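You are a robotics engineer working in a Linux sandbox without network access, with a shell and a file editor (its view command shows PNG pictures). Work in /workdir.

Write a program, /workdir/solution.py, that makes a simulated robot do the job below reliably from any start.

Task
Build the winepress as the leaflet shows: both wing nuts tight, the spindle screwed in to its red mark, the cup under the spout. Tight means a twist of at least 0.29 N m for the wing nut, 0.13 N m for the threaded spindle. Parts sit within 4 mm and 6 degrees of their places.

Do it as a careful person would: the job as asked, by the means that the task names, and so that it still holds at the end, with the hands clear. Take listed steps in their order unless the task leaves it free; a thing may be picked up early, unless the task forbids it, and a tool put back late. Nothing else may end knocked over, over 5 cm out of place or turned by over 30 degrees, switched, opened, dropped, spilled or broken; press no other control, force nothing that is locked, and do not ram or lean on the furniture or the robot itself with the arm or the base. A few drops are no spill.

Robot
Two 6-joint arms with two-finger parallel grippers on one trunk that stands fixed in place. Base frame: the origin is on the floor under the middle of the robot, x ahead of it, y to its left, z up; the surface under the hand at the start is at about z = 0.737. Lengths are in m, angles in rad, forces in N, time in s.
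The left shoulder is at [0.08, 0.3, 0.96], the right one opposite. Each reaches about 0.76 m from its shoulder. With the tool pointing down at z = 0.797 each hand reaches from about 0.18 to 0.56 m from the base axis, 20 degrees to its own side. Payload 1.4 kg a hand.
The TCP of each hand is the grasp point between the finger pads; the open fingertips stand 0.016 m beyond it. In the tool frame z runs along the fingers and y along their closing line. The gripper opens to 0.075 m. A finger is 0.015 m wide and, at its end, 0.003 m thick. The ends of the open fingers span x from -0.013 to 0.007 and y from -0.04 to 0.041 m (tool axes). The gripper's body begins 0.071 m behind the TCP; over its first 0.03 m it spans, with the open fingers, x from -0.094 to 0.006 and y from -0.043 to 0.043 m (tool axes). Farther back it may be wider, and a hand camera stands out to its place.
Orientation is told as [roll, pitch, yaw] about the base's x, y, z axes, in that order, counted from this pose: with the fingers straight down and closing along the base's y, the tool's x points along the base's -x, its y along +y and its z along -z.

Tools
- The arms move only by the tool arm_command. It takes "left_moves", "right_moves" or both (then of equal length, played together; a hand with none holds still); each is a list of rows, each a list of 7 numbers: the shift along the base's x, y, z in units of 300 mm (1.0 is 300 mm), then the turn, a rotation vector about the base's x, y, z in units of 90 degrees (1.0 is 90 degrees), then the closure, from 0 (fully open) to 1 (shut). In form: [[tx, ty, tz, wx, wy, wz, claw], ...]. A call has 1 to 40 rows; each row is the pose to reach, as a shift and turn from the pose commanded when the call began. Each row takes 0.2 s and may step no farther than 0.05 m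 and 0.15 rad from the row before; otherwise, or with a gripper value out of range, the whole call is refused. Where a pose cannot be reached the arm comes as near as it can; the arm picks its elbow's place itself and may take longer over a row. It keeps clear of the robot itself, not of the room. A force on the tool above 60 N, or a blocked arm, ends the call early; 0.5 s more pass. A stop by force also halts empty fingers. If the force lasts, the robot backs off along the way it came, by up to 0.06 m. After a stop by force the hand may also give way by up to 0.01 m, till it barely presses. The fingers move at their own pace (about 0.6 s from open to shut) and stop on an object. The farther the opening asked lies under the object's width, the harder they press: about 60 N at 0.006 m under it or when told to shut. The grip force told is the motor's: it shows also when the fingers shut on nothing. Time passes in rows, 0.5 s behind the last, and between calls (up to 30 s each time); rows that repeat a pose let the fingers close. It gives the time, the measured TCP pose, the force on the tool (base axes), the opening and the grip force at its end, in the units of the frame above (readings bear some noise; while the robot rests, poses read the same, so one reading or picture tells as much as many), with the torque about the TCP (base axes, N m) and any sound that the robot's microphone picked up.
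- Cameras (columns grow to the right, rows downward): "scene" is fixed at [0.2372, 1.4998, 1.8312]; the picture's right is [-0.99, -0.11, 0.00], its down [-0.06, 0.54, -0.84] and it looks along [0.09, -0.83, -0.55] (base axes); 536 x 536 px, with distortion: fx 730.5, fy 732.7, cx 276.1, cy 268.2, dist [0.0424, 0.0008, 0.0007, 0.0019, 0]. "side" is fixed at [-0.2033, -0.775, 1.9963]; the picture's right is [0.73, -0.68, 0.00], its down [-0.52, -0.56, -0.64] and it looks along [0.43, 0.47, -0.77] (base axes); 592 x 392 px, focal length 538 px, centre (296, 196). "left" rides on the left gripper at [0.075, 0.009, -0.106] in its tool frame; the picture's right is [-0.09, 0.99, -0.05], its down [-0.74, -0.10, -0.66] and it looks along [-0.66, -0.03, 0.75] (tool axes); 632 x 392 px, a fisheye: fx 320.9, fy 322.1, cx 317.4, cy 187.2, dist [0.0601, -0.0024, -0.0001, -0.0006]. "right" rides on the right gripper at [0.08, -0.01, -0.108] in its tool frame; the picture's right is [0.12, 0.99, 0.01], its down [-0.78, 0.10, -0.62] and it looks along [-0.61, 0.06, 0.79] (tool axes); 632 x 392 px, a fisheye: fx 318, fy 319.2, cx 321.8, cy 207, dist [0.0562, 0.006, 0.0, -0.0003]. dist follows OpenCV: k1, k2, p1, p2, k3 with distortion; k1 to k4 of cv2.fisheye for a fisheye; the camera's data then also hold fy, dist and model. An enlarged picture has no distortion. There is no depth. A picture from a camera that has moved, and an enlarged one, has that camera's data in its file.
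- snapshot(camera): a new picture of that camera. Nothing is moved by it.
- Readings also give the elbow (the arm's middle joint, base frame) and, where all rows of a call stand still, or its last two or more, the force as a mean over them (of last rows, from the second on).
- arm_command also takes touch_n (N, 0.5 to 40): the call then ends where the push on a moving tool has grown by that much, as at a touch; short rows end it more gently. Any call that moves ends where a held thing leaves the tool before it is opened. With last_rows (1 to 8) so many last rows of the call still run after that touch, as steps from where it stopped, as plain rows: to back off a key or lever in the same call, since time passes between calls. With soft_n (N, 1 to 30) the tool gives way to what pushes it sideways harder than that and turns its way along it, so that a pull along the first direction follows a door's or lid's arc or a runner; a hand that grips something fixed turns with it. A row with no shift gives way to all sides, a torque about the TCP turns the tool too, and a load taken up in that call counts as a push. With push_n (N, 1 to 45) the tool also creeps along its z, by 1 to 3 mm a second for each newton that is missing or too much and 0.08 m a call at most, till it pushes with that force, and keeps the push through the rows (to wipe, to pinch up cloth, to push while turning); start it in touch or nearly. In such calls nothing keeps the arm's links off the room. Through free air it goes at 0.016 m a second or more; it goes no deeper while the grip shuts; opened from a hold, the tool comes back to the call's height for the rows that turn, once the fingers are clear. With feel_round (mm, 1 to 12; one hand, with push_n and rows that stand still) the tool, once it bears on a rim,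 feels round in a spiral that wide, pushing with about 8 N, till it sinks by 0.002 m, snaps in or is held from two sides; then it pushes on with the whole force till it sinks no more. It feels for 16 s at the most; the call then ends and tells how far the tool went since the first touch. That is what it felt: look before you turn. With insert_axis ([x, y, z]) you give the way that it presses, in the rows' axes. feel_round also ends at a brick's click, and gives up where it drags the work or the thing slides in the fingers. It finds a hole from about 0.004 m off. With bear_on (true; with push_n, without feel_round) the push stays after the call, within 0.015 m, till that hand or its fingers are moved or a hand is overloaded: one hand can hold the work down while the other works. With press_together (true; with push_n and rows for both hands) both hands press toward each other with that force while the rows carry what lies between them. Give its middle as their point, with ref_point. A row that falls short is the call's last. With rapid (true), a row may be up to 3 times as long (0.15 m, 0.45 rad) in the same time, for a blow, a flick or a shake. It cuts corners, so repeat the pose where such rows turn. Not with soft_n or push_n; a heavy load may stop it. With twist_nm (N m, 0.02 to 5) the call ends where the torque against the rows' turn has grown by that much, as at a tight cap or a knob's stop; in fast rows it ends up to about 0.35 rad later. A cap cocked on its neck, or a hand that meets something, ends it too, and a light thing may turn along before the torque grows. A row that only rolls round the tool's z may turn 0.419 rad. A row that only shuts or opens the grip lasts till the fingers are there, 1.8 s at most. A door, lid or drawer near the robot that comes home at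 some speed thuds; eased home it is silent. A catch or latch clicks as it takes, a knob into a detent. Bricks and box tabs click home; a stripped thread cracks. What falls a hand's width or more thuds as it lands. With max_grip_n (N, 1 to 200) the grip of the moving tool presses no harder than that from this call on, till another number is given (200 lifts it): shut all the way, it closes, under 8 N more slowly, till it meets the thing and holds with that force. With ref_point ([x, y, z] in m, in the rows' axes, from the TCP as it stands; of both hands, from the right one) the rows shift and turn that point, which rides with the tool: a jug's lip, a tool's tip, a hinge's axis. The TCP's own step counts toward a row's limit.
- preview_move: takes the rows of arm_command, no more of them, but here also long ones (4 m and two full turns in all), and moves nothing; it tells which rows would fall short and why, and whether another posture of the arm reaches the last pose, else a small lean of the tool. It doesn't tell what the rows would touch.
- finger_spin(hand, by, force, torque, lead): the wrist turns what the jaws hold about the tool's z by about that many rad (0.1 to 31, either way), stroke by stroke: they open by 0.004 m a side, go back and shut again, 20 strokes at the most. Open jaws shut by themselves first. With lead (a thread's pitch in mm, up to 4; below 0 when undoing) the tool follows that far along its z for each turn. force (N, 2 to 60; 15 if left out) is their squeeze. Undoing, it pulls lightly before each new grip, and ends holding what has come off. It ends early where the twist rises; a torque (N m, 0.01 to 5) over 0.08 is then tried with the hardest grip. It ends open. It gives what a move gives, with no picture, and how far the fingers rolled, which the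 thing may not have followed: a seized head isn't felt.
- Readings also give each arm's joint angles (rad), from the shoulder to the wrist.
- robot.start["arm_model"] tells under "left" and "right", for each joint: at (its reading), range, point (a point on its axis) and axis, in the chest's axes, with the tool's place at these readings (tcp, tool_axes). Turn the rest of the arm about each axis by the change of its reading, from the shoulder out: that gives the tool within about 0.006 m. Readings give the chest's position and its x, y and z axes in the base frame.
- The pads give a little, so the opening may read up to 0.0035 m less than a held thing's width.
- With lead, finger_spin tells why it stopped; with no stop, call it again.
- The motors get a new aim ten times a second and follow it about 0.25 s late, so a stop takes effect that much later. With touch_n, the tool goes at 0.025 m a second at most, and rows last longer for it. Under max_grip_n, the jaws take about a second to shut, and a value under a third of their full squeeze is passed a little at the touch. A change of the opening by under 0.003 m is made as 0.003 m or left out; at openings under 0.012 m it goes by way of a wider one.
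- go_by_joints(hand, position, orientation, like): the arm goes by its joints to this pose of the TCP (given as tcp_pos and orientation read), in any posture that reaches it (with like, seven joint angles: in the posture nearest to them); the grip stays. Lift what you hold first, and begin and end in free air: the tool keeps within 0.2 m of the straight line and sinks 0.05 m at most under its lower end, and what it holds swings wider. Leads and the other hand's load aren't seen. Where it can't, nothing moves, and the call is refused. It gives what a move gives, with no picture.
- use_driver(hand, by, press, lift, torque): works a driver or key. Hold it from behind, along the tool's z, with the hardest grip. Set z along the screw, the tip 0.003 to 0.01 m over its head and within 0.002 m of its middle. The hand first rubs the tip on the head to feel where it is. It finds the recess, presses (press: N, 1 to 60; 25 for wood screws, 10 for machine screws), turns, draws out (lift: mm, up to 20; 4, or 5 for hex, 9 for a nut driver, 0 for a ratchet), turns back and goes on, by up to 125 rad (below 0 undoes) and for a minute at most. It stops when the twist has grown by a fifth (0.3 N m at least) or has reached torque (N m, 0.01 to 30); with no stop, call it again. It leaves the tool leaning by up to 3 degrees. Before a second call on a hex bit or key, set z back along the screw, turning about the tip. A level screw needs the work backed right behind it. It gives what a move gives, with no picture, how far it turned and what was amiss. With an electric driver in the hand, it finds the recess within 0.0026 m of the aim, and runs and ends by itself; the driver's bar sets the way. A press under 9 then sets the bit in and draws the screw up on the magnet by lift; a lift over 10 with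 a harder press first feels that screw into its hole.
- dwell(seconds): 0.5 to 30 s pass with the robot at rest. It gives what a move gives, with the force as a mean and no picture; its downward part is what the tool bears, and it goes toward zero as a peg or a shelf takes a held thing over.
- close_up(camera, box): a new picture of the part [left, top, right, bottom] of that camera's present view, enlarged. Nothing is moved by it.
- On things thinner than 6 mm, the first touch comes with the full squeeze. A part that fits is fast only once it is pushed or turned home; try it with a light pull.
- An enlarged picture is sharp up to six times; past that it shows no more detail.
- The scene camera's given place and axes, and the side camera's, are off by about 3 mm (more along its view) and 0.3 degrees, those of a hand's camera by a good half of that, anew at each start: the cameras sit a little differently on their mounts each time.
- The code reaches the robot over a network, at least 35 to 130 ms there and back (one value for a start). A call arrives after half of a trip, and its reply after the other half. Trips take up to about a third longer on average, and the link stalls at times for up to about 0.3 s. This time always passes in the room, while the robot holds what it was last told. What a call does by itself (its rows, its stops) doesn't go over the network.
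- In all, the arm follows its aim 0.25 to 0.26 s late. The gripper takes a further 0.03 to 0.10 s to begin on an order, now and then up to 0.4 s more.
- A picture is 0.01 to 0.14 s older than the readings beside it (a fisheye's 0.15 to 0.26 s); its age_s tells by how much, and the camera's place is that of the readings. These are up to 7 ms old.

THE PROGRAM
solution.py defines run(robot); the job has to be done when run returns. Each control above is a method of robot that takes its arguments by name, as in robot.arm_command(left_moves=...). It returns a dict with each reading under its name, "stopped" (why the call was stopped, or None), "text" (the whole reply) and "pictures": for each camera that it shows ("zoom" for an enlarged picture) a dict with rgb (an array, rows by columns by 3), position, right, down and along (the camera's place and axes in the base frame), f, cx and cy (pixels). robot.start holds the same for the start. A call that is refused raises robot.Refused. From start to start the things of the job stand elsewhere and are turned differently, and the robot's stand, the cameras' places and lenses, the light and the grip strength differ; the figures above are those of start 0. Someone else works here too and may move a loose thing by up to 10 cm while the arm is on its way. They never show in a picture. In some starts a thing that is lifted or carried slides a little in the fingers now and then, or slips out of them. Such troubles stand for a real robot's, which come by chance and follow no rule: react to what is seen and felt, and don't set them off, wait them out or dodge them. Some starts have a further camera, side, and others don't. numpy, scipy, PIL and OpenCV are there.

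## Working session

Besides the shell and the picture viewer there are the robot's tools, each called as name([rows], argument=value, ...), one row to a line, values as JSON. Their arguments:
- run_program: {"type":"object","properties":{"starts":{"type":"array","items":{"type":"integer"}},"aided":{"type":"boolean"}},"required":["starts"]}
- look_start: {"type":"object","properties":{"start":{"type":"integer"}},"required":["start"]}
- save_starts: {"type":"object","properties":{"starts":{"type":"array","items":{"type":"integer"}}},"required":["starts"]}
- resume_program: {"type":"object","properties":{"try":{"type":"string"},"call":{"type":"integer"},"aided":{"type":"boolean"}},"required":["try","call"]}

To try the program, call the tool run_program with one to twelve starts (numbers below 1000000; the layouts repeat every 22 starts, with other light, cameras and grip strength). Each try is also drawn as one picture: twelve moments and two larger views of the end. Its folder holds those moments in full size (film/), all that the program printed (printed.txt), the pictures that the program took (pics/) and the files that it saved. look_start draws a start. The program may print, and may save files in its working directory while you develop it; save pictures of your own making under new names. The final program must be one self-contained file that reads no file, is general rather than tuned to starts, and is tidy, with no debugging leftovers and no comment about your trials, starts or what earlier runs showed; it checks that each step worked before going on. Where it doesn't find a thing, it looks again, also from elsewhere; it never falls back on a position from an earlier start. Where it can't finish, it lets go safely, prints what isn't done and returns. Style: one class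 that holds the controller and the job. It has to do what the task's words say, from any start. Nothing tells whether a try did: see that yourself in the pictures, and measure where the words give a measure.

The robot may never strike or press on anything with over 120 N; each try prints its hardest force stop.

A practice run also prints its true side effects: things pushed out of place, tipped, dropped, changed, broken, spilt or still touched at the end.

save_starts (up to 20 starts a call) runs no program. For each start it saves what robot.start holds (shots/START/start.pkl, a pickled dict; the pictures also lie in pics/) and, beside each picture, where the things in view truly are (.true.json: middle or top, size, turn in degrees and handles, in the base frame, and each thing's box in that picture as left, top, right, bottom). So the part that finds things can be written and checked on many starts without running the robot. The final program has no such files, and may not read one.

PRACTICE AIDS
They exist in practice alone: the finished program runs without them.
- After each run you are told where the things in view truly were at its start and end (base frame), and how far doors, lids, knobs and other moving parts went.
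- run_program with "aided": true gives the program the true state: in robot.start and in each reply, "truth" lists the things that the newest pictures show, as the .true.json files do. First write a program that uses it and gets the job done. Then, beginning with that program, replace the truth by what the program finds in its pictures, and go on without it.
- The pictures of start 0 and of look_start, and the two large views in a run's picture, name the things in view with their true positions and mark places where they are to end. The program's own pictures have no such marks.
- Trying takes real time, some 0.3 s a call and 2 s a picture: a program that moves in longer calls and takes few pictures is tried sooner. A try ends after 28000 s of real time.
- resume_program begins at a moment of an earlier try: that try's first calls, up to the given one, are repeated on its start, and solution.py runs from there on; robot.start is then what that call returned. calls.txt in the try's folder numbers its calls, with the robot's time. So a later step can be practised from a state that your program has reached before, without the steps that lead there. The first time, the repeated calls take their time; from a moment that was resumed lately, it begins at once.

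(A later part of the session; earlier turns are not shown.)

```bash
cd /workdir && cat src/30_vision.py src/40_arm.py
```

```text
# ---------------------------------------------------------------- pictures

def tone(rgb):
    """Log colour as (red against green, yellow against blue, brightness): light only shifts it."""
    logs = np.log(np.asarray(rgb, np.float32) + 10)
    return logs @ np.array([[1, 0.4, 0.12], [-1, 0.4, 0.12], [0, -0.8, 0.12]], np.float32)


TONES = np.array([tone(rgb) if rgb else np.full(3, np.nan) for rgb in COLOURS.values()])


class View:
    """One picture, with its lens and the body that carries the camera."""

    def __init__(self, picture, carrier, mount):
        self.picture, self.carrier, self.mount = picture, carrier, mount
        self.rgb = cv2.GaussianBlur(picture["rgb"].astype(np.float32), (0, 0), 0.7)
        self.tones = tone(cv2.GaussianBlur(self.rgb, (0, 0), 1.0))
        self.size = np.array(self.rgb.shape[1::-1])
        self.focal = np.array([picture["f"], picture.get("fy", picture["f"])])
        self.centre = np.array([picture["cx"], picture["cy"]]) - 0.5

    @property
    def pose(self):
        return self.carrier.pose @ self.mount

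    @property
    def eye(self):
        return self.pose[:3, 3]

    def kept(self, frame):
        """The same view, with its hand fixed at the pose."""
        return View(self.picture, Body("hand", self.carrier.shape, frame), self.mount)

    def sees(self, scene):
        return scene + [self.carrier] * (self.carrier.shape is not None and self.carrier not in scene)

    def lens(self, local):
        """Pixels of points given in the camera's axes."""
        model, k = self.picture.get("model"), self.picture.get("dist")
        if model == "fisheye":
            side = np.hypot(local[..., :1], local[..., 1:2]) + 1e-12
            angle = np.minimum(np.arctan2(side, local[..., 2:]), 1.6)
            square = angle * angle
            flat = local[..., :2] * (angle / side * (1 + square * (k[0] + square * (k[1] + square * (k[2] + square * k[3])))))
        else:
            flat = local[..., :2] / np.maximum(local[..., 2:], 1e-4)
            if model == "radial":
                square = np.sum(flat ** 2, -1, keepdims=True)
                skew = np.array([k[3], k[2]])
                flat = flat * (np.polyval([k[4], k[1], k[0], 1], square) + 2 * (flat @ skew)[..., None]) + skew * square
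        return flat * self.focal + self.centre

    def project(self, points):
        return self.lens(carry(inv(self.pose), points))

    def rays(self, pixels):
        """Unit directions in the room of the given pixels."""
        flat = (pixels - self.centre) / self.focal
        for _ in range(8):
            side = norm(flat, axis=-1, keepdims=True) + 1e-12
            fisheye = self.picture.get("model") == "fisheye"
            local = np.concatenate([flat, side / np.tan(side) if fisheye else np.ones_like(side)], -1)
            flat = flat + 0.9 * (pixels - self.lens(local)) / self.focal
        return unit(local) @ self.pose[:3, :3].T

    def inside(self, pixels, margin=2):
        return np.all((pixels > margin) & (pixels < self.size - 1 - margin), -1)

    def sample(self, pixels, image=None):
        grid = np.clip(pixels, -5, 5000).astype(np.float32)
        return cv2.remap(self.rgb if image is None else image, grid, None, cv2.INTER_LINEAR,
                         borderMode=cv2.BORDER_REPLICATE)


class Outline:
    """The edges of a body that a view should show, and the change of colour due across each."""

    def __init__(self, view, body, scene, most=500):
        self.view, self.body = view, body
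        eye, shape = view.eye, body.shape
        local_eye = carry(inv(body.pose), eye) / body.scale
        edges = np.vstack([shape.edges] + [s.contour(local_eye) for s in shape.solids if s.radii])
        points, along = body.point(edges[:, :3]), edges[:, 3:] @ body.pose[:3, :3].T
        rays, far = unit(points - eye), norm(points - eye, axis=1)
        across = np.cross(rays, along)
        keep = np.flatnonzero(view.inside(view.project(points)) & (norm(across, axis=1) > 0.25) & (far > 0.05))
        keep = keep[cast(scene, eye, rays[keep], 0.25)[0] > far[keep] - 0.1 * MM]
        if len(keep) > most:
            keep = keep[np.linspace(0, len(keep) - 1, most).astype(int)]
        points, across, far = points[keep], unit(across[keep]), far[keep]
        aside = across * np.maximum(0.7 * MM, 1.2 * far / view.focal[0])[:, None]
        (far0, paint0, face0), (far1, paint1, face1) = [cast(scene, eye, unit(points + way * aside - eye))
                                                        for way in (-1, 1)]
        jump = np.abs(np.minimum(far0, 9) - np.minimum(far1, 9)) > 12 * norm(aside, axis=1)
        real = (paint0 != paint1) | (np.sum(face0 * face1, 1) < 0.7) | jump
        self.local, self.across = edges[keep[real], :3], across[real]
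        self.change = (TONES[paint1] - TONES[paint0])[real]
        self.plain = (paint0 == paint1)[real]
        mirror = ((paint0 == PAINT["steel"]) | (paint1 == PAINT["steel"]))[real]
        self.known = norm(np.nan_to_num(self.change), axis=1) > np.where(mirror, 0.7, 0.3)
        self.change[~self.known] = 0
        self.pixels = view.project(points[real])
        direction = unit(view.project(points[real] + 1e-4 * along[keep[real]]) - self.pixels)
        self.normal = direction[:, ::-1] * [1, -1]
        gain = np.sum(self.normal * (view.project(points[real] + 1e-4 * self.across) - self.pixels), 1) / 1e-4
        self.normal *= np.sign(gain)[:, None]
        self.gain = np.abs(gain)  # pixels to the metre
        self.found = self.worth = self.match = None

    def __len__(self):
        return len(self.local)

    def likeness(self, change):
        """How well measured changes of tone (points by samples by 3) agree with the expected ones: 0 to 1."""
        due = self.change[:, None, :]
        part = np.sum(change * due, -1) / (np.sum(due * due, -1) + 1e-6)
        size = np.sum(change * change, -1)
        aligned = part ** 2 * np.sum(due * due, -1) / (size + 1e-6)
        coloured = np.clip(1.6 * part, 0, 1) * aligned
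        some = size / (size + 0.07 ** 2)
        grey = np.where(self.plain[:, None], np.exp(-(change[..., 0] / 0.4) ** 2), 1)
        return np.where(self.known[:, None], np.maximum(coloured, 0.04 * some), 0.45 * some * grey)

    def search(self, reach):
        """Finds the likeliest edges within the reach (m) on both sides of each point."""
        half = int(np.clip(reach * np.median(self.gain), 3, 70)) + 3
        steps = np.arange(-half, half + 1)
        line = self.pixels[:, None] + steps[:, None] * self.normal[:, None]
        along = self.normal[:, None, ::-1] * [1, -1]
        rgb = sum(self.view.sample(line + way * along) for way in (-2, 0, 2)) / 3
        slope = norm(rgb[:, 2:] - rgb[:, :-2], axis=-1)
        before, here, after = slope[:, :-2], slope[:, 1:-1], slope[:, 2:]
        tones = tone(rgb)
        worth = self.likeness(tones[:, 4:] - tones[:, :-4])
        worth *= (here > before) & (here >= after) & (here > 4) & self.view.inside(line[:, 2:-2])
        place = steps[2:-2] + 0.5 * (after - before) / np.maximum(2 * here - before - after, 1e-3)
        best = np.argsort(-worth, 1)[:, :6]
        self.found, self.worth = np.take_along_axis(place, best, 1), np.take_along_axis(worth, best, 1)

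    def misfit(self, blur):
        """For each point: where it is, how its misfit changes as it moves, the misfit (px) and its weight."""
        points = self.body.point(self.local)
        probes = self.view.project(points[:, None] + 1e-5 * np.r_[np.zeros((1, 3)), np.eye(3)])
        sideways = np.sum((probes - self.pixels[:, None]) * self.normal[:, None], -1)
        slope = (sideways[:, 1:] - sideways[:, :1]) / 1e-5
        gaps = self.found - sideways[:, :1]
        spread = np.hypot(0.8, blur * self.gain)
        votes = self.worth * np.exp(-0.5 * np.minimum((gaps / spread[:, None]) ** 2, 60))
        total = votes.sum(1)
        self.match = total / (total + 0.15)
        miss = np.sum(votes * gaps, 1) / (total + 1e-9)
        return points, slope, miss, self.match / spread ** 2 / (1 + len(self) / 100)


def spread(shift, tilt, frame=np.eye(4)):
    """Covariance of a body's pose from its uncertainties along (mm) and about (degrees) the axes of a frame in it."""
    axes = block_diag(*[frame[:3, :3]] * 2)
    axes[:3, 3:] = np.cross(frame[:3, 3], frame[:3, :3].T).T
    return axes @ np.diag(np.r_[np.ones(3) * shift * MM, np.ones(3) * tilt * DEG] ** 2) @ axes.T


def level_spread(body, shift, yaw, loose=0.2):
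    """Covariance, in its own axes, of a body that can slide and turn on a level surface."""
    return spread([shift, shift, loose], [loose, loose, yaw], inv(body.pose) @ pose(body.middle))


def equations(outlines, free, blur):
    """Normal equations of the edge misfits in the poses of the free bodies; the last unknown is the size."""
    matrix, vector = np.zeros((6 * len(free) + 1,) * 2), np.zeros(6 * len(free) + 1)
    for outline in outlines:
        points, slope, miss, weight = outline.misfit(blur)
        rows = np.zeros((len(points), len(vector)))
        for link, sign in ((outline.body, 1), (outline.view.carrier, -1)):
            while link is not None:
                if link in free:
                    frame, first = link.pose, 6 * free.index(link)
                    rows[:, first:first + 3] += sign * slope @ frame[:3, :3]
                    rows[:, first + 3:first + 6] += sign * np.cross(points - frame[:3, 3], slope) @ frame[:3, :3]
                link = link.parent
        rows[:, -1] = np.sum(slope * (points - outline.body.at), 1)
        matrix += rows.T @ (rows * weight[:, None])
        vector += rows.T @ (miss * weight)
    return matrix, vector


def fit(pairs, free, doubts, scene, reach, first=None, lean=0.0, resize=0.0, sized=()):
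    """Moves the free bodies until the edges of each (view, body) pair meet the picture.

    They are held to their first poses, plus the lean, by the covariances in doubts. The sized ones may grow or shrink together.
    Returns the final outlines and the covariance of all unknowns."""
    first = first or [body.local for body in free]
    stiffness = np.linalg.inv(block_diag(*doubts, resize ** 2) + 1e-14 * np.eye(6 * len(free) + 1))
    grown, matrix, outlines = 0.0, 0 * stiffness, []
    rounds = max(2, math.ceil(math.log(reach / MM) / math.log(2.5)) + 1)
    for wide in np.geomspace(reach, MM, rounds):
        outlines = [Outline(view, body, view.sees(scene + [body] * (body not in scene))) for view, body in pairs]
        outlines = [outline for outline in outlines if len(outline) > 5]
        for outline in outlines:
            outline.search(1.3 * wide)
        for blur in wide * np.array([0.6, 0.5, 0.4, 0.3, 0.3, 0.3]):
            matrix, vector = equations(outlines, free, blur)
            strayed = np.concatenate([offset(start, body.local) for start, body in zip(first, free)] + [[grown]])
            step = np.linalg.solve(matrix + stiffness, vector - stiffness @ (strayed - lean))
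            for k, body in enumerate(free):
                body.local = nudged(body.local, step[6 * k:6 * k + 6])
            for body in sized:
                body.scale *= 1 + step[-1]
            grown += step[-1]
    return outlines, np.linalg.inv(matrix + stiffness)


def matched(outlines, body=None):
    """The share of the edges, of one body or of all, that the pictures bear out."""
    matches = [outline.match for outline in outlines if body in (None, outline.body)]
    return float(np.concatenate(matches).mean()) if matches else 0.0


def moments(tones, weight=1.0):
    """Tones with their squares and a one, all weighted."""
    square = np.einsum("...k,...k", tones, tones)[..., None]
    return (np.concatenate([tones, square, np.ones_like(square)], -1) * weight).astype(np.float32)


def agreement(seen, due):
    """How alike each seen pattern of tones (as moments) is to the one due, apart from the light: up to 1."""
    sums = moments(due).T @ seen
    means = sums / (sums[:, 4:, 4:] + 1e-6)
    seen_mean, due_mean = means[:, 4, :3], means[:, :3, 4]
    both = np.trace(means[:, :3, :3], axis1=1, axis2=2) - np.sum(seen_mean * due_mean, 1)
    seen_size, due_size = means[:, 4, 3] - np.sum(seen_mean ** 2, 1), means[:, 3, 4] - np.sum(due_mean ** 2, 1)
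    return both / np.sqrt(np.abs(due_size * (seen_size + 0.06 * due_size)) + 1e-7)


def patches(view, bodies, scene, count=400):
    """Points on and about the bodies with the tone that each should show."""
    rng = np.random.default_rng(0)
    points = np.vstack([body.point(body.shape.edges[rng.integers(len(body.shape.edges), size=count), :3])
                        + rng.normal(0, 0.002 + 0.08 * body.radius, (count, 3)) for body in bodies])
    rays = unit(rng.permutation(points[view.inside(view.project(points))])[:count] - view.eye)
    depth, paint, _ = cast(view.sees(scene), view.eye, rays)
    plain = (paint != PAINT["unknown"]) & (paint != PAINT["dark"])
    return view.eye + rays[plain] * depth[plain, None], TONES[paint[plain]]


def align(views, bodies, mover, doubt, scene, rounds=7):
    """Moves one body, within its covariance, to where the pictures' colours fit the bodies best; tells how well."""
    samples = [(view, *patches(view, bodies, scene)) for view in views]
    samples = [(view, carry(inv(mover.pose), points), due) for view, points, due in samples if len(points) > 40]
    if not samples:
        return 0.0
    rng, mean, stiffness = np.random.default_rng(0), np.zeros(6), np.linalg.inv(doubt)
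    for _ in range(rounds):
        twists = rng.multivariate_normal(mean, doubt, 200)
        turns, scores = Rotation.from_rotvec(twists[:, 3:]).as_matrix(), []
        for view, local, due in samples:
            if mover is view.carrier:
                moved = (local - twists[:, None, :3]) @ turns
            else:
                moved = local @ turns.transpose(0, 2, 1) + twists[:, None, :3]
            pixels = view.lens(carry(inv(view.pose) @ mover.pose, moved).astype(np.float32))
            scores.append(agreement(moments(view.sample(pixels, view.tones)), due))
        score = np.average(scores, 0, [len(due) for _, _, due in samples])
        best = twists[np.argsort(0.001 * np.sum(twists @ stiffness * twists, 1) - score)[:16]]
        mean, doubt = best.mean(0), np.cov(best.T) + 0.15 * doubt
    mover.local = nudged(mover.local, mean)
    return float(score.max())


class Chart:
    """The tones that several views show in the cells of a grid, at the table's height and in layers above it."""

    CELL, LAYER, CORNER, COUNTS = 0.004, 0.01, np.array([0.0, -1.0]), (280, 500)

    def __init__(self, views, level, hidden):
        cells = np.stack(np.mgrid[:9, :self.COUNTS[0], :self.COUNTS[1]], -1).reshape(-1, self.COUNTS[1], 3)
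        points = np.dstack([cells[..., 1:] * self.CELL + self.CORNER, cells[..., 0] * self.LAYER + level])
        tones, total = 0, 0
        for view in views:
            coarse = np.stack(np.mgrid[2:view.size[1]:4, 2:view.size[0]:4][::-1], -1)
< truncated lines 281-310 >
... a body covers."""
        cells = norm(self.places - body.middle, axis=-1) < body.radius + margin
        cells[cells] = body.distance(self.places[cells] + 0.006 * UP, margin) < margin
        return cells

    def guesses(self, name, tipped, scale, count):
        """The likeliest (score, pose) pairs of a part that lies in the open cells."""
        part = Body(name, SHAPES[name], lying(name, tipped, scale), scale=scale)
        rng, skin = np.random.default_rng(0), part.skin(part.pose)
        points = rng.choice(skin[skin[:, 2] < 0.085], 150) + rng.normal(0, 0.005 + 0.08 * part.radius, (150, 3))
        depth, paint, _ = cast([part], 5 * UP, unit(points - 5 * UP))
        low = depth > 4.905
        points, paint = points[low], paint[low]
        layers = np.round(np.clip((5 - depth[low]) / self.LAYER, 0, 8)).astype(int)
        due = TONES[np.where(paint > 0, paint, PAINT["green"])]
        # Beside the part, the table shows in at least one of the layers up to the part's height.
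        greenest = norm(self.tones[:layers.max() + 1], axis=-1).argmin(0)[None, ..., None]
        seen = moments(self.tones, self.known)
        seen = np.r_[seen, np.take_along_axis(seen, greenest, 0)].reshape(-1, 5)
        layers[paint == 0] = 9
        stride = 1 + int(part.radius / 0.065)
        busy = cv2.blur(self.known[0, ..., 0] * ~self.green, (int(1.5 * part.radius / self.CELL),) * 2) > 0.03
        cells = np.argwhere((self.open & busy)[::stride, ::stride]) * stride
        period = PERIOD.get(name, PI)
        yaws = np.arange(0, period + 1e-6, np.clip(0.012 / part.radius, 0.12, 0.5)) - period / 2
        scores, strides = np.zeros((len(yaws), len(cells))), np.array([self.COUNTS[1], 1])
        for row, yaw in enumerate(yaws):
            steps = np.round(carry(turn(z=yaw), points)[:, :2] / self.CELL).astype(int) @ strides
            pattern = seen.take((cells @ strides)[:, None] + steps + layers * self.green.size, 0, mode="clip")
            on, beside = [(points_of / points_of.sum()).astype(np.float32) @ pattern for points_of in (paint > 0, paint == 0)]
            scores[row] = (agreement(pattern, due) * (on[:, 4] * beside[:, 4]) ** 0.3
                           - 0.5 * norm(beside[:, :2], axis=1) / (beside[:, 4] + 1e-3))
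        found = []
        while len(found) < count and scores.size and scores.max() > 0.1:
            row, best = np.unravel_index(scores.argmax(), scores.shape)
            found.append((scores.max(), pose(self.places[tuple(cells[best])]) @ turn(z=yaws[row]) @ part.local))
            near = norm(cells - cells[best], axis=1) * self.CELL < 0.01 + 0.4 * part.radius
            scores[np.ix_(np.abs(wrap(yaws - yaws[row], period + 1e-6)) <= period / 8, near)] = 0
        return found
# ---------------------------------------------------------------- one arm

TOOL_DOWN = np.diag([-1.0, 1.0, -1.0])
FULL_OPENING = 0.075


def tool_pose(at, azimuth, tilt):
    """A tool pose with a level closing line; the fingers lean from straight down toward the azimuth."""
    return pose(at, rot(azimuth * UP) @ rot([0, -tilt, 0]) @ TOOL_DOWN)


def claw_for(opening):
    return float(np.clip(1 - opening / FULL_OPENING, 0, 1))


def camera_pose(picture):
    axes = np.c_[picture["right"], picture["down"], picture["along"]]
    return pose(picture["position"], Rotation.from_matrix(axes).as_matrix())


class Arm:
    """Kinematics of an arm, and a running estimate of how its true hand differs from the readings.

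    Joint angles are (swing, shoulder, elbow, wrist pitch, wrist yaw, roll) as read, signed alike for both arms.
    The errors are the joints' backlash (6), their offsets (6), their sag (3), a shift of the whole arm (3) and
    the shift and turn of the camera on its bracket (6)."""

    LEAD, UPPER, FORE, CRANK, WRIST = 0.02, 0.264, 0.2523, 0.2402, 0.074
    TOOL = np.array([0.044, 0.0, 0.1662])
    HOME = np.array([0.0, 0.47, 1.615, 1.057, 0.0, 0.0])  # here the offsets leave the TCP's place true
    PLAY = np.array([0.0022, 0.0022, 0.0015, 0.004, 0.006, 0.006])
    FRICTION = np.array([0.001, 0.004, 0.0015, 0.011, 0.007, 0.009])  # how far each joint trails its command

    def __init__(self, name, start):
        self.name, self.side = name, 1 if name == "left" else -1
        model = start["arm_model"][name]
        self.base = np.array(start["chest position"]) + [*model["point"][0][:2], model["point"][1][2]]
        self.limits = np.delete(np.array(model["range"]), 2, 0) - np.array([0, 0, 0, 0, PI / 2, 0])[:, None]
        self.limits[0], self.limits[2, 0] = (-1.9, 1.9), self.CRANK + 0.12
        self.home = self.forward(self.HOME)
        self.home_motion = self.home[:3, :3] @ self.motions(self.HOME)[:3]
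        self.errors = np.r_[np.zeros(12), 0.0015, 0.004, 0.015, np.zeros(9)]
        self.doubt = np.diag(np.r_[self.PLAY, 0.007, 0.004, 0.018, 0.06, 0.025, 0.045, 0.003, 0.004, 0.01,
                                   0.001, 0.001, 0.002, [0.001] * 3, [0.003] * 3] ** 2)
        self.hand = Body("hand", gripper_shape(75))
        self.held = self.grip = self.lay = None  # the part in the hand, how it is held and how it lay before
        self.aim = self.joints = self.inverse(self.reading(start))
        self.lead, self.droop, self.claw = np.zeros(6), np.array([0, -0.005, 0.018, -0.018, 0, 0]), 0.0
        self.command = self.forward(self.aim - self.droop)
        self.mount = inv(self.reading(start)) @ camera_pose(start["pictures"][name])
        self.camera = View(start["pictures"][name], self.hand, self.mount)
        self.update(start)

    def reading(self, reply):
        axes = Rotation.from_euler("xyz", reply[self.name + "_orientation"]).as_matrix() @ TOOL_DOWN
        return pose(reply[self.name + "_tcp_pos"], axes)

    def links(self, joints):
        """Shoulder, elbow, pitch joint and wrist centre; the wrist's axes; the tool's pose."""
        swing, shoulder, elbow, pitch, yaw, roll = joints
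        out = np.array([math.cos(swing), math.sin(swing), 0])
        points = [self.base + self.LEAD * out]
        for length, angle in ((self.UPPER, shoulder), (self.FORE, shoulder + elbow - self.CRANK),
                              (self.WRIST, shoulder + elbow + pitch)):
            points.append(points[-1] + length * (math.sin(angle) * out + math.cos(angle) * UP))
        wrist = rot(swing * UP) @ rot([0, shoulder + elbow + pitch, 0])
        axes = wrist @ rot([yaw, 0, 0]) @ rot(roll * UP)
        return points, wrist, pose(points[-1] + axes @ self.TOOL, axes)

    def forward(self, joints):
        """The tool's pose as it is read."""
        return self.links(joints)[2]

    def inverse(self, tool):
        """Joint angles for a tool pose as it is read, whatever the limits; if it is too far, the elbow bends back."""
        centre = tool[:3, 3] - tool[:3, :3] @ self.TOOL - self.base
        swing = heading(centre)
        axes = rot(-swing * UP) @ tool[:3, :3]
        lean = math.atan2(axes[0, 2], axes[2, 2]) % (2 * PI)
        out = norm(centre[:2]) - self.LEAD - self.WRIST * math.sin(lean)
        high = centre[2] - self.WRIST * math.cos(lean)
        cosine = (out ** 2 + high ** 2 - self.UPPER ** 2 - self.FORE ** 2) / (2 * self.UPPER * self.FORE)
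        bend = math.acos(max(-1.0, cosine)) if cosine < 1 else 1 - cosine
        shoulder = math.atan2(out, high) - math.atan2(self.FORE * math.sin(bend), self.UPPER + self.FORE * math.cos(bend))
        return np.array([swing, shoulder, bend + self.CRANK, lean - shoulder - bend - self.CRANK,
                         -math.asin(max(-1.0, min(1.0, axes[1, 2]))), math.atan2(axes[1, 0], axes[1, 1])])

    def slack(self, joints):
        """How far the joints are from their limits; negative if the pose is out of reach."""
        return min((joints - self.limits[:, 0]).min(), (self.limits[:, 1] - joints).min())

    def levers(self, joints):
        """How much of its greatest load shoulder, elbow and wrist pitch each bear."""
        angles = np.cumsum(joints[1:4]) - [0, self.CRANK, 0]
        lengths = [self.UPPER, self.FORE, self.WRIST + 0.04 * math.cos(joints[4])]
        return np.cumsum((lengths * np.sin(angles))[::-1])[::-1] / [0.4, 0.3, 0.11]

    def joint_errors(self, joints):
        return self.errors[:6] + self.errors[6:12] + np.r_[0, self.errors[12:15] * self.levers(joints), 0, 0]

    def place(self, joints):
        """Where the hand truly is at these joint angles."""
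        return shifted(self.forward(joints + self.joint_errors(joints)), self.shift) @ self.bracket

    def solve(self, true_pose):
        """The joint angles at which the hand truly is at this pose."""
        joints = self.inverse(shifted(true_pose @ inv(self.bracket), -self.shift))
        return joints - self.joint_errors(joints - self.errors[6:12])

    def commands(self, route):
        """The poses to command, a row each, so that the soft and sticky joints follow a route of joint angles."""
        poses = [self.command]
        for joints in route:
            self.lead, self.aim = np.clip(self.lead + 5 * (joints - self.aim), -self.FRICTION, self.FRICTION), joints
            poses += line(poses[-1], self.forward(np.clip(joints + self.lead - self.droop, *self.limits.T)), 0.048)
        return poses[1:]

    def trim(self, share):
        """Puts a share of the way that the joints are off their aim down to their droop."""
        miss = share * (self.joints - self.aim)
        self.droop, self.aim = self.droop + miss, self.aim + miss

    @property
    def grips(self):
        """Whether something keeps the jaws from closing as far as they are told."""
        return self.opening > (1 - self.claw) * FULL_OPENING + 0.003

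    @property
    def lag(self):
        """From where the hand is to where it is meant to be."""
        return (self.forward(self.aim) - self.read)[:3, 3]

    def motions(self, joints):
        """How each joint shifts and turns the hand, in the hand's axes."""
        points, wrist, tool = self.links(joints)
        axes = np.array([UP, wrist[:, 1], wrist[:, 1], wrist[:, 1], wrist[:, 0], tool[:3, 2]])
        arms = tool[:3, 3] - np.array([self.base, *points, points[3]])
        return np.r_[tool[:3, :3].T @ np.cross(axes, arms).T, tool[:3, :3].T @ axes.T]

    def influence(self, joints):
        """How each of the errors shifts and turns the hand, in the hand's axes."""
        truly = joints + self.joint_errors(joints)
        motions, shifts = self.motions(truly), np.r_[self.forward(truly)[:3, :3].T, np.zeros((3, 3))]
        return np.c_[motions, motions - shifts @ self.home_motion, motions[:, 1:4] * self.levers(joints), shifts, np.eye(6)]

    def hand_doubt(self):
        influence = self.influence(self.joints)
        return influence @ self.doubt @ influence.T

    def believe(self, errors, doubt):
        self.errors, self.doubt = errors, (doubt + doubt.T) / 2
        self.shift = errors[15:18] + (self.home - self.forward(self.HOME + errors[6:12]))[:3, 3]
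        self.bracket = nudged(np.eye(4), errors[18:])
        self.hand.local = self.place(self.joints)

    def loosen(self, kept):
        """Forgets all but a part of what is known about the backlash."""
        keep = np.r_[np.ones(6) * kept, np.ones(18)]
        fresh = np.diag((1 - keep ** 2) * np.r_[self.PLAY, np.zeros(18)] ** 2)
        self.believe(self.errors * keep, self.doubt * np.outer(keep, keep) + fresh)

    def distrust(self, shift):
        """Allows that the whole arm may be off by about this much more."""
        self.doubt = self.doubt + np.diag(np.r_[np.zeros(15), [shift ** 2] * 3, np.zeros(6)])

    def update(self, reply):
        """Takes in the readings of a reply."""
        self.opening, self.force, self.torque = [np.array(reply[self.name + key])[()]
                                                 for key in ("_width", "_wrist_force", "_ft_torque")]
        self.hand.shape = gripper_shape(max(0, round(self.opening / MM)))
        self.stand_at(self.reading(reply))

    def stand_at(self, read):
        before, self.read, self.joints = self.joints, read, self.inverse(read)
        self.loosen(0.97 * np.exp(-np.abs(self.joints - before) / 0.25))

    def learn(self, seen_pose, noise=0.0, left=0.0):
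        """Takes in the hand's pose as seen: either a measurement and its noise, or an estimate and the doubt left."""
        doubt = self.hand_doubt() + noise
        gain = self.doubt @ self.influence(self.joints).T @ np.linalg.inv(doubt)
        self.believe(self.errors + gain @ offset(self.place(self.joints), seen_pose),
                     self.doubt - gain @ (doubt - left) @ gain.T)

    def stance(self, point, azimuth, dip, far):
        """The hand's pose in which the camera sees a point, clear of the fingers, in this direction and at this distance."""
        squint = math.atan2(-self.mount[0, 2], self.mount[2, 2]) - 20 * DEG
        turned = tool_pose((0, 0, 0), azimuth, PI / 2 - dip - squint)
        eye = point - far * tool_pose((0, 0, 0), azimuth, PI / 2 - dip)[:3, 2]
        return shifted(turned, eye - carry(turned, self.mount[:3, 3]))

    def paced(self, corners):
        """Joint angles along straight lines through the corners, a row apart, starting and ending gently."""
        fine = np.vstack([np.linspace(first, last, 7) for first, last in zip(corners, corners[1:])])
        tools = [self.forward(joints) for joints in fine]
        steps = np.array([offset(first, last) for first, last in zip(tools, tools[1:])])
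        rows = np.r_[0, np.cumsum(np.maximum(norm(steps[:, :3], axis=1) / 0.036, norm(steps[:, 3:], axis=1) / 0.125))]
        marks = np.r_[0, np.cumsum([0.5] + [1] * int(rows[-1]) + [0.5])]
        return list(np.array([np.interp(marks / marks[-1] * rows[-1], rows, column) for column in fine.T]).T)

    def balls(self, joints, opening, load=None):
        """Balls (x, y, z, radius) that fill the arm, the gripper, its camera and its load."""
        (shoulder, elbow, pitch, centre), wrist, tool = self.links(joints + self.joint_errors(joints))
        stalk = np.linspace([-0.012, 0, -0.12], self.mount[:3, 3] - 0.011 * self.mount[:3, 2], 9)
        hand = np.r_[gripper_balls(round(opening / MM)), np.c_[stalk, [0.007] * 8 + [0.017]]]
        if load is not None:
            hand = np.r_[hand, np.c_[load, np.zeros(len(load))]]
        links = np.r_[np.linspace(elbow, pitch, 6), [0.25 * shoulder + 0.75 * elbow],
                      [centre - 0.06 * wrist[:, 0], (pitch + centre) / 2 - 0.04 * wrist[:, 0]]]
        middles = np.r_[carry(tool @ self.bracket, hand[:, :3]), links] + self.shift
        return np.c_[middles, np.r_[hand[:, 3], [0.055, 0.055] + [0.042] * 7]]

    def apart(self, balls, joints=None):
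        """How near each set of balls comes to this arm."""
        own = self.balls(self.joints if joints is None else joints, self.opening)
        return np.min([norm(balls[..., :3] - ball[:3], axis=-1) - balls[..., 3] - ball[3]
                       for ball in np.r_[own[:2], own[own[:, 3] > 0.01]]], (0, -1))
```

```bash
cd /workdir && cat src/45_grips.py src/50_motion.py
```

```text
# ---------------------------------------------------------------- ways to hold the parts (millimetres and degrees)

@dataclasses.dataclass(eq=False)
class Grip:
    """A point of a part that lies between the pads, and the direction of the fingers."""
    at: tuple
    azimuth: float
    tilt: float
    width: float
    depth: float = 8  # of the point, from the fingers' ends
    spare: float = 8  # room on each side while the jaws are open
    cost: float = 0
    sink: float = 0  # so much deeper the fingers go where the table leaves room
    above: float = 0  # so far above its seat the part is let go
    rough: np.ndarray = None  # for a grip in which the part may turn: the level frame in which the direction counts

    def tool(self, scale):
        """The hand's pose in the part's frame."""
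        frame = pose(np.array(self.at) * scale, self.rough)
        return frame @ tool_pose((0, 0, 0), self.azimuth * DEG, self.tilt * DEG) @ pose((self.depth - 16) * MM * UP)

    def opening(self, scale, spare=None):
        return min(self.width * scale + 2 * (spare or self.spare) * MM, FULL_OPENING)


def wall_grips(radius, width, angles, lowest, tilts):
    """Grips across a round wall; the fingers reach down to the lowest height."""
    return [Grip((radius * math.cos(angle * DEG), radius * math.sin(angle * DEG),
                  lowest + 8 * math.cos(tilt * DEG) + 6 * abs(math.sin(tilt * DEG))), angle + way, tilt, width)
            for angle in angles for way in (90, -90) for tilt in tilts]


TILTS = (-30, -15, 0, 15, 25, 32, 38, 43, 48, 53, 58, 64, 70, 76)
GRIPS = {
    "foot ring": wall_grips(57.4, 22.3, range(36, 145, 18), 3.5, TILTS),
    "top ring": wall_grips(57.4, 22.1, [0], 3.5, TILTS),
    "stave": [Grip((0, 0, 65), azimuth, tilt, width, 11, 6, cost) for tilt in TILTS
              for azimuth, width, cost in ((0, 10, 0.0), (90, 26, 0.1))]
             + [Grip((-7, 0, 66), 0, tilt, 10, 7, 6, 0.4) for tilt in TILTS[6:]]
             + [Grip((0, 0, 73), 90, tilt, 26, 6, 6, 1.2, above=8) for tilt in TILTS[4:]]
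             + [Grip((0, 0, 65), 90, tilt, 26, 0, 6, 0.7, sink=5) for tilt in range(54, 100, 8)],
    "plate": [Grip((0, 0, 49), 0, tilt, 25.8) for tilt in TILTS]
             + [Grip((0, 0, 52), 0, tilt, 25.8, 6, cost=0.06 * above, above=above) for tilt in TILTS[5:11] for above in (6, 14)],
    "beam": [Grip((0, 0, 15.5 + 5 * math.cos(tilt * DEG) + 6 * abs(math.sin(tilt * DEG))), azimuth, tilt, 26.6, 5)
             for azimuth in range(0, 180, 15) for tilt in TILTS],
    "wing nut": [Grip((0, 0, 16.4), 90, tilt, 41.6, 0, sink=5) for tilt in (-25, 0, 25, *range(40, 150, 8))],
    "spindle": [Grip((0, 0, 45), 90, tilt, 11.7, 3, sink=5) for tilt in range(54, 140, 8)],
    "cup": [Grip((0, 0, 26), 0, tilt, 50.5, 12) for tilt in TILTS]
           + [Grip((0, y, 37), 0, tilt, 3, 3, cost=0.6) for y in (23.8, -23.8) for tilt in TILTS[5:12]],
}

# For moving a part about the table: a point of it, its width there, and the azimuths in which the fingers meet it squarely.
ROUGH = {"wing nut": [((0, 0, 14.5), 41.6, (0, 90, 180, 270))],
         "spindle": [((0, 0, 62), 24, (90, 270)), ((20, 0, HANDLE_Z), 20, (0, 180)), ((-20, 0, HANDLE_Z), 20, (0, 180))],
         "stave": [((0, 0, 37.5), 40, (70, 110, 250, 290))]}


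def rough_grips(part):
    """Grips from all sides on a part as it lies now."""
    level = (inv(part.pose) @ turn(z=heading(part.pose[:3, 0])))[:3, :3]
    return [Grip(at, azimuth + skew, tilt, width, 0, cost=0.4 + abs(skew) / 20, sink=8, rough=level)
            for at, width, azimuths in ROUGH.get(part.name, []) for azimuth in azimuths
            for skew in (0, -22, 22) for tilt in (0, 18, 32, 40, 46)]


# In how many turns about its axis a part is alike.
TURNS = {"top ring": 24, "plate": 24, "cup": 24}
FIRST_TURN = 70 * DEG  # by this much a thread has taken


class Thread:
    """How a part is screwed home: its pitch (mm), the twists (N m) that it needs and that it gets, and the holds on it.

    A hold is a height on the part and its width there; the holds take turns every quarter of the way round."""

    def __init__(self, pitch, needed, twist, holds):
        self.pitch, self.needed, self.twist, self.holds = pitch, needed, twist, holds


THREADS = {"wing nut": Thread(1.25, 0.29, 0.46, [(9, 16), (16, 41.6)]), "spindle": Thread(3.0, 0.13, 0.24, [(58, 11.7)])}
# ---------------------------------------------------------------- the controller and the job

class Failed(Exception):
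    """A step did not come out as it should."""


@dataclasses.dataclass
class Move:
    """An arm takes a part, standing at a start pose, by a grip; the end is its next pose, or its turn at its seat."""
    strain: float = math.inf
    arm: Arm = None
    grip: Grip = None
    part: Body = None
    start: np.ndarray = None
    end: np.ndarray = None
    then: "Move" = None  # the other arm's move, if it takes the part over in the air

    def __lt__(self, other):
        return self.strain < other.strain


class Builder:
    """Finds the parts, moves the arms and builds the press."""

    REST = np.array([0.0, 0.0, 1.66, 1.48, 0.0, 0.0])  # high above the table, the camera looking down on it

    def __init__(self, robot):
        self.robot = robot
        self.arms = [Arm(name, robot.start) for name in ("left", "right")]
        self.press = Body("press", SHAPES["press"], pose((0.55, 0, 0.737)))
        self.table = Body("table", SHAPES["table"], parent=self.press)
        self.trunk = Body("trunk", SHAPES["trunk"], pose(robot.start["chest position"]))
        self.things, self.scale = [self.press], MM
        self.bounds = np.array([[-0.3, -0.9], [0.5, 0.9]])  # of the table top, in the press's x and y
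        self.surveys = 0
        self.misses = []  # names and places of parts that were not there at a closer look
        self.random = np.random.default_rng(0)

    # ------------------------------------------------------------ moving

    def other(self, arm):
        return self.arms[arm is self.arms[0]]

    def play(self, arm, route):
        """Takes the arm through joint angles, a row each."""
        poses, stopped = arm.commands(route), ""
        while poses and not stopped:
            turns = [rotvec(command @ inv(arm.command)) for command in poses[:40]]
            count = next((k + 1 for k, vector in enumerate(turns) if norm(vector) > 2.7), len(turns))
            rows = [[*(command - arm.command)[:3, 3] / 0.3, *vector / (PI / 2), arm.claw]
                    for command, vector in zip(poses[:count], turns)]
            reply = self.robot.arm_command(**{arm.name + "_moves": np.array(rows).tolist()})
            for each in self.arms:
                each.update(reply)
            arm.command, poses = poses[count - 1], poses[count:]
            stopped = reply["text"] if reply["stopped"] or "out of reach" in reply["text"] else ""
        if stopped:
            arm.command, arm.aim = arm.read, arm.joints
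        if arm.held and ("left the tool" in stopped or arm.grip.width > 5 and not arm.grips):
            lost, arm.held = arm.held, None
            lost.parent, lost.local = None, arm.lay
            raise Failed(f"the {lost.name} slipped out of the fingers")
        if stopped:
            raise Failed(f"the {arm.name} arm was stopped on its way")

    def slide(self, arm, goal, step=0.012):
        """Moves the hand straight to a pose, by about the given step a row."""
        self.play(arm, map(arm.solve, line(arm.place(arm.aim), goal, step) + [goal]))

    def settle(self, arm, goal, within=1.0 * MM, tries=4):
        """Brings the hand, or what it holds, to a pose in free air as exactly as the joints allow."""
        point, lever = (np.eye(4), 0.02) if arm.held is None else (arm.held.local, 0.5 * arm.held.radius)
        for _ in range(tries):
            error = offset(arm.hand.pose @ point, goal @ point)
            if math.hypot(norm(error[:3]), lever * norm(error[3:])) < within:
                break
            arm.trim(0.85 if norm(arm.lag) > 0.003 else 0.5)
            self.slide(arm, goal, 0.002 + 0.15 * norm(error[:3]))

    def open(self, arm, opening):
        arm.claw = claw_for(opening)
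        self.play(arm, [arm.aim] * 2)

    # ------------------------------------------------------------ finding ways

    def gaps(self, balls, ignore=()):
        """How far each ball is from the things, the table, the trunk and the walls at the table's far and right ends."""
        points, radii = balls[..., :3].reshape(-1, 3), balls[..., 3].ravel()
        over = carry(inv(self.press.pose), points)[:, :2]
        gaps = np.minimum(over[:, 1] - self.bounds[0, 1], (self.bounds[1] + [0, 0.1] - over).min(1)) + 0.02
        for body in self.things + [self.table, self.trunk]:
            if body not in ignore:
                gaps = np.minimum(gaps, body.distance(points, radii + 0.03))
        return (gaps - radii).reshape(balls.shape[:-1])

    def clearance(self, arm, route):
        """For each set of joint angles: how near arm, hand and load come to anything else."""
        load = None if arm.held is None else arm.held.skin(arm.held.local)
        balls = np.array([arm.balls(joints, arm.opening, load) for joints in route])
        return np.minimum(self.gaps(balls, [arm.held]).min(1), self.other(arm).apart(balls) - 0.04).clip(None, 0.03)

    def strain(self, arm, tools, opening, ignore=()):
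        """How awkward a series of hand poses is: infinite if one is out of reach or too near to something."""
        route, slack = [], 1.0
        for tool in tools:
            route.append(arm.solve(tool))
            slack = min(slack, arm.slack(route[-1]))
            if slack < 0.04:
                return math.inf
        balls = np.array([arm.balls(joints, opening) for joints in route])
        wanted = np.clip(0.15 * norm(balls[0, :, :3] - tools[0][:3, 3], axis=1), 0.004, 0.02)
        room = min(1.0, (self.gaps(balls, ignore) / wanted).min())
        return 0.1 / slack + 0.3 / room + 0.2 * (route[0][0] ** 2 + route[0][4] ** 2) if room > 0.25 else math.inf

    def escape(self, arm, joints):
        """Joint angles that lead in short steps from these into free air."""
        route, ways = [joints], unit(np.array([way for way in np.ndindex(3, 3, 3) if way != (1, 1, 1)]) - 1.0)
        room, gain = self.clearance(arm, route)[0], 1.0
        while room < 0.027 and gain > 0.0003:
            steps = [arm.inverse(shifted(arm.forward(route[-1]), 0.014 * way)) for way in ways]
            rooms = np.where([arm.slack(step) > 0.03 for step in steps], self.clearance(arm, steps), -1.0)
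            gains = rooms - room + 0.002 * ways[:, 2]
            room, gain = rooms[gains.argmax()], gains.max()
            route += [steps[gains.argmax()]] * int(gain > 0)
        return route

    def route(self, arm, goal):
        """Joint angles, a row apart, that lead clear of everything to the goal's: as far as free air goes, and the rest."""
        out, back = self.escape(arm, arm.joints), self.escape(arm, goal)[::-1]
        ends = np.array([out[-1], back[0]])
        room = self.clearance(arm, ends) - 0.003
        above = np.c_[ends[:, 0], np.tile(self.REST[1:4], (2, 1)), ends[:, 4:]]
        for attempt in range(150):
            wild = min(1.0, attempt / 25)
            vias = ends + (above - ends) * self.random.uniform(0, wild, (2, 1))
            vias[:, 1] -= self.random.uniform(0, 0.8 * wild, 2)
            vias += self.random.normal(0, 0.003 * attempt, (2, 6))
            route = arm.paced([ends[0], *np.clip(vias, *arm.limits.T), ends[1]])
            places = np.array([arm.forward(joints)[:3, 3] for joints in route])
            needed = np.min([room[end] + 0.15 * norm(places - places[end], axis=1) for end in (0, -1)], 0)
            if np.all(self.clearance(arm, route) >= np.minimum(needed, 0.025 - 0.00008 * attempt)):
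                return out[1:] + route[1:], back[1:]
        raise Failed(f"no free way for the {arm.name} arm")

    def travel(self, arm, goal):
        """Takes the arm through free air to a pose, or to a set of joint angles; the other arm makes way if need be."""
        joints, other, load = goal if goal.ndim == 1 else arm.solve(goal), self.other(arm), arm.held
        if arm.slack(joints) < -0.1:
            raise Failed(f"a pose is out of the {arm.name} arm's reach")
        for attempt in range(3):
            if goal.ndim > 1 and not other.held and (attempt or other.apart(arm.balls(joints, arm.opening)) < 0.07):
                self.rest(other, 0.7)
            try:
                for leg in filter(None, self.route(arm, np.clip(joints, *arm.limits.T))):
                    self.play(arm, leg + leg[-1:] * 3)
                    self.note("   leg", arm.lag / MM)
                    arm.trim(0.5)
                return
            except Failed as trouble:
                self.note("travel:", trouble)
                if attempt == 2 or arm.held is not load:
                    raise

    def rest(self, arm, swing=0.3):
        """Lifts the arm out of the way, swung outward by the given angle."""
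        joints = self.REST + [arm.side * swing, 0, 0, 0, 0, 0]
        if norm(joints - arm.joints) > 0.1:
            self.travel(arm, joints)
```

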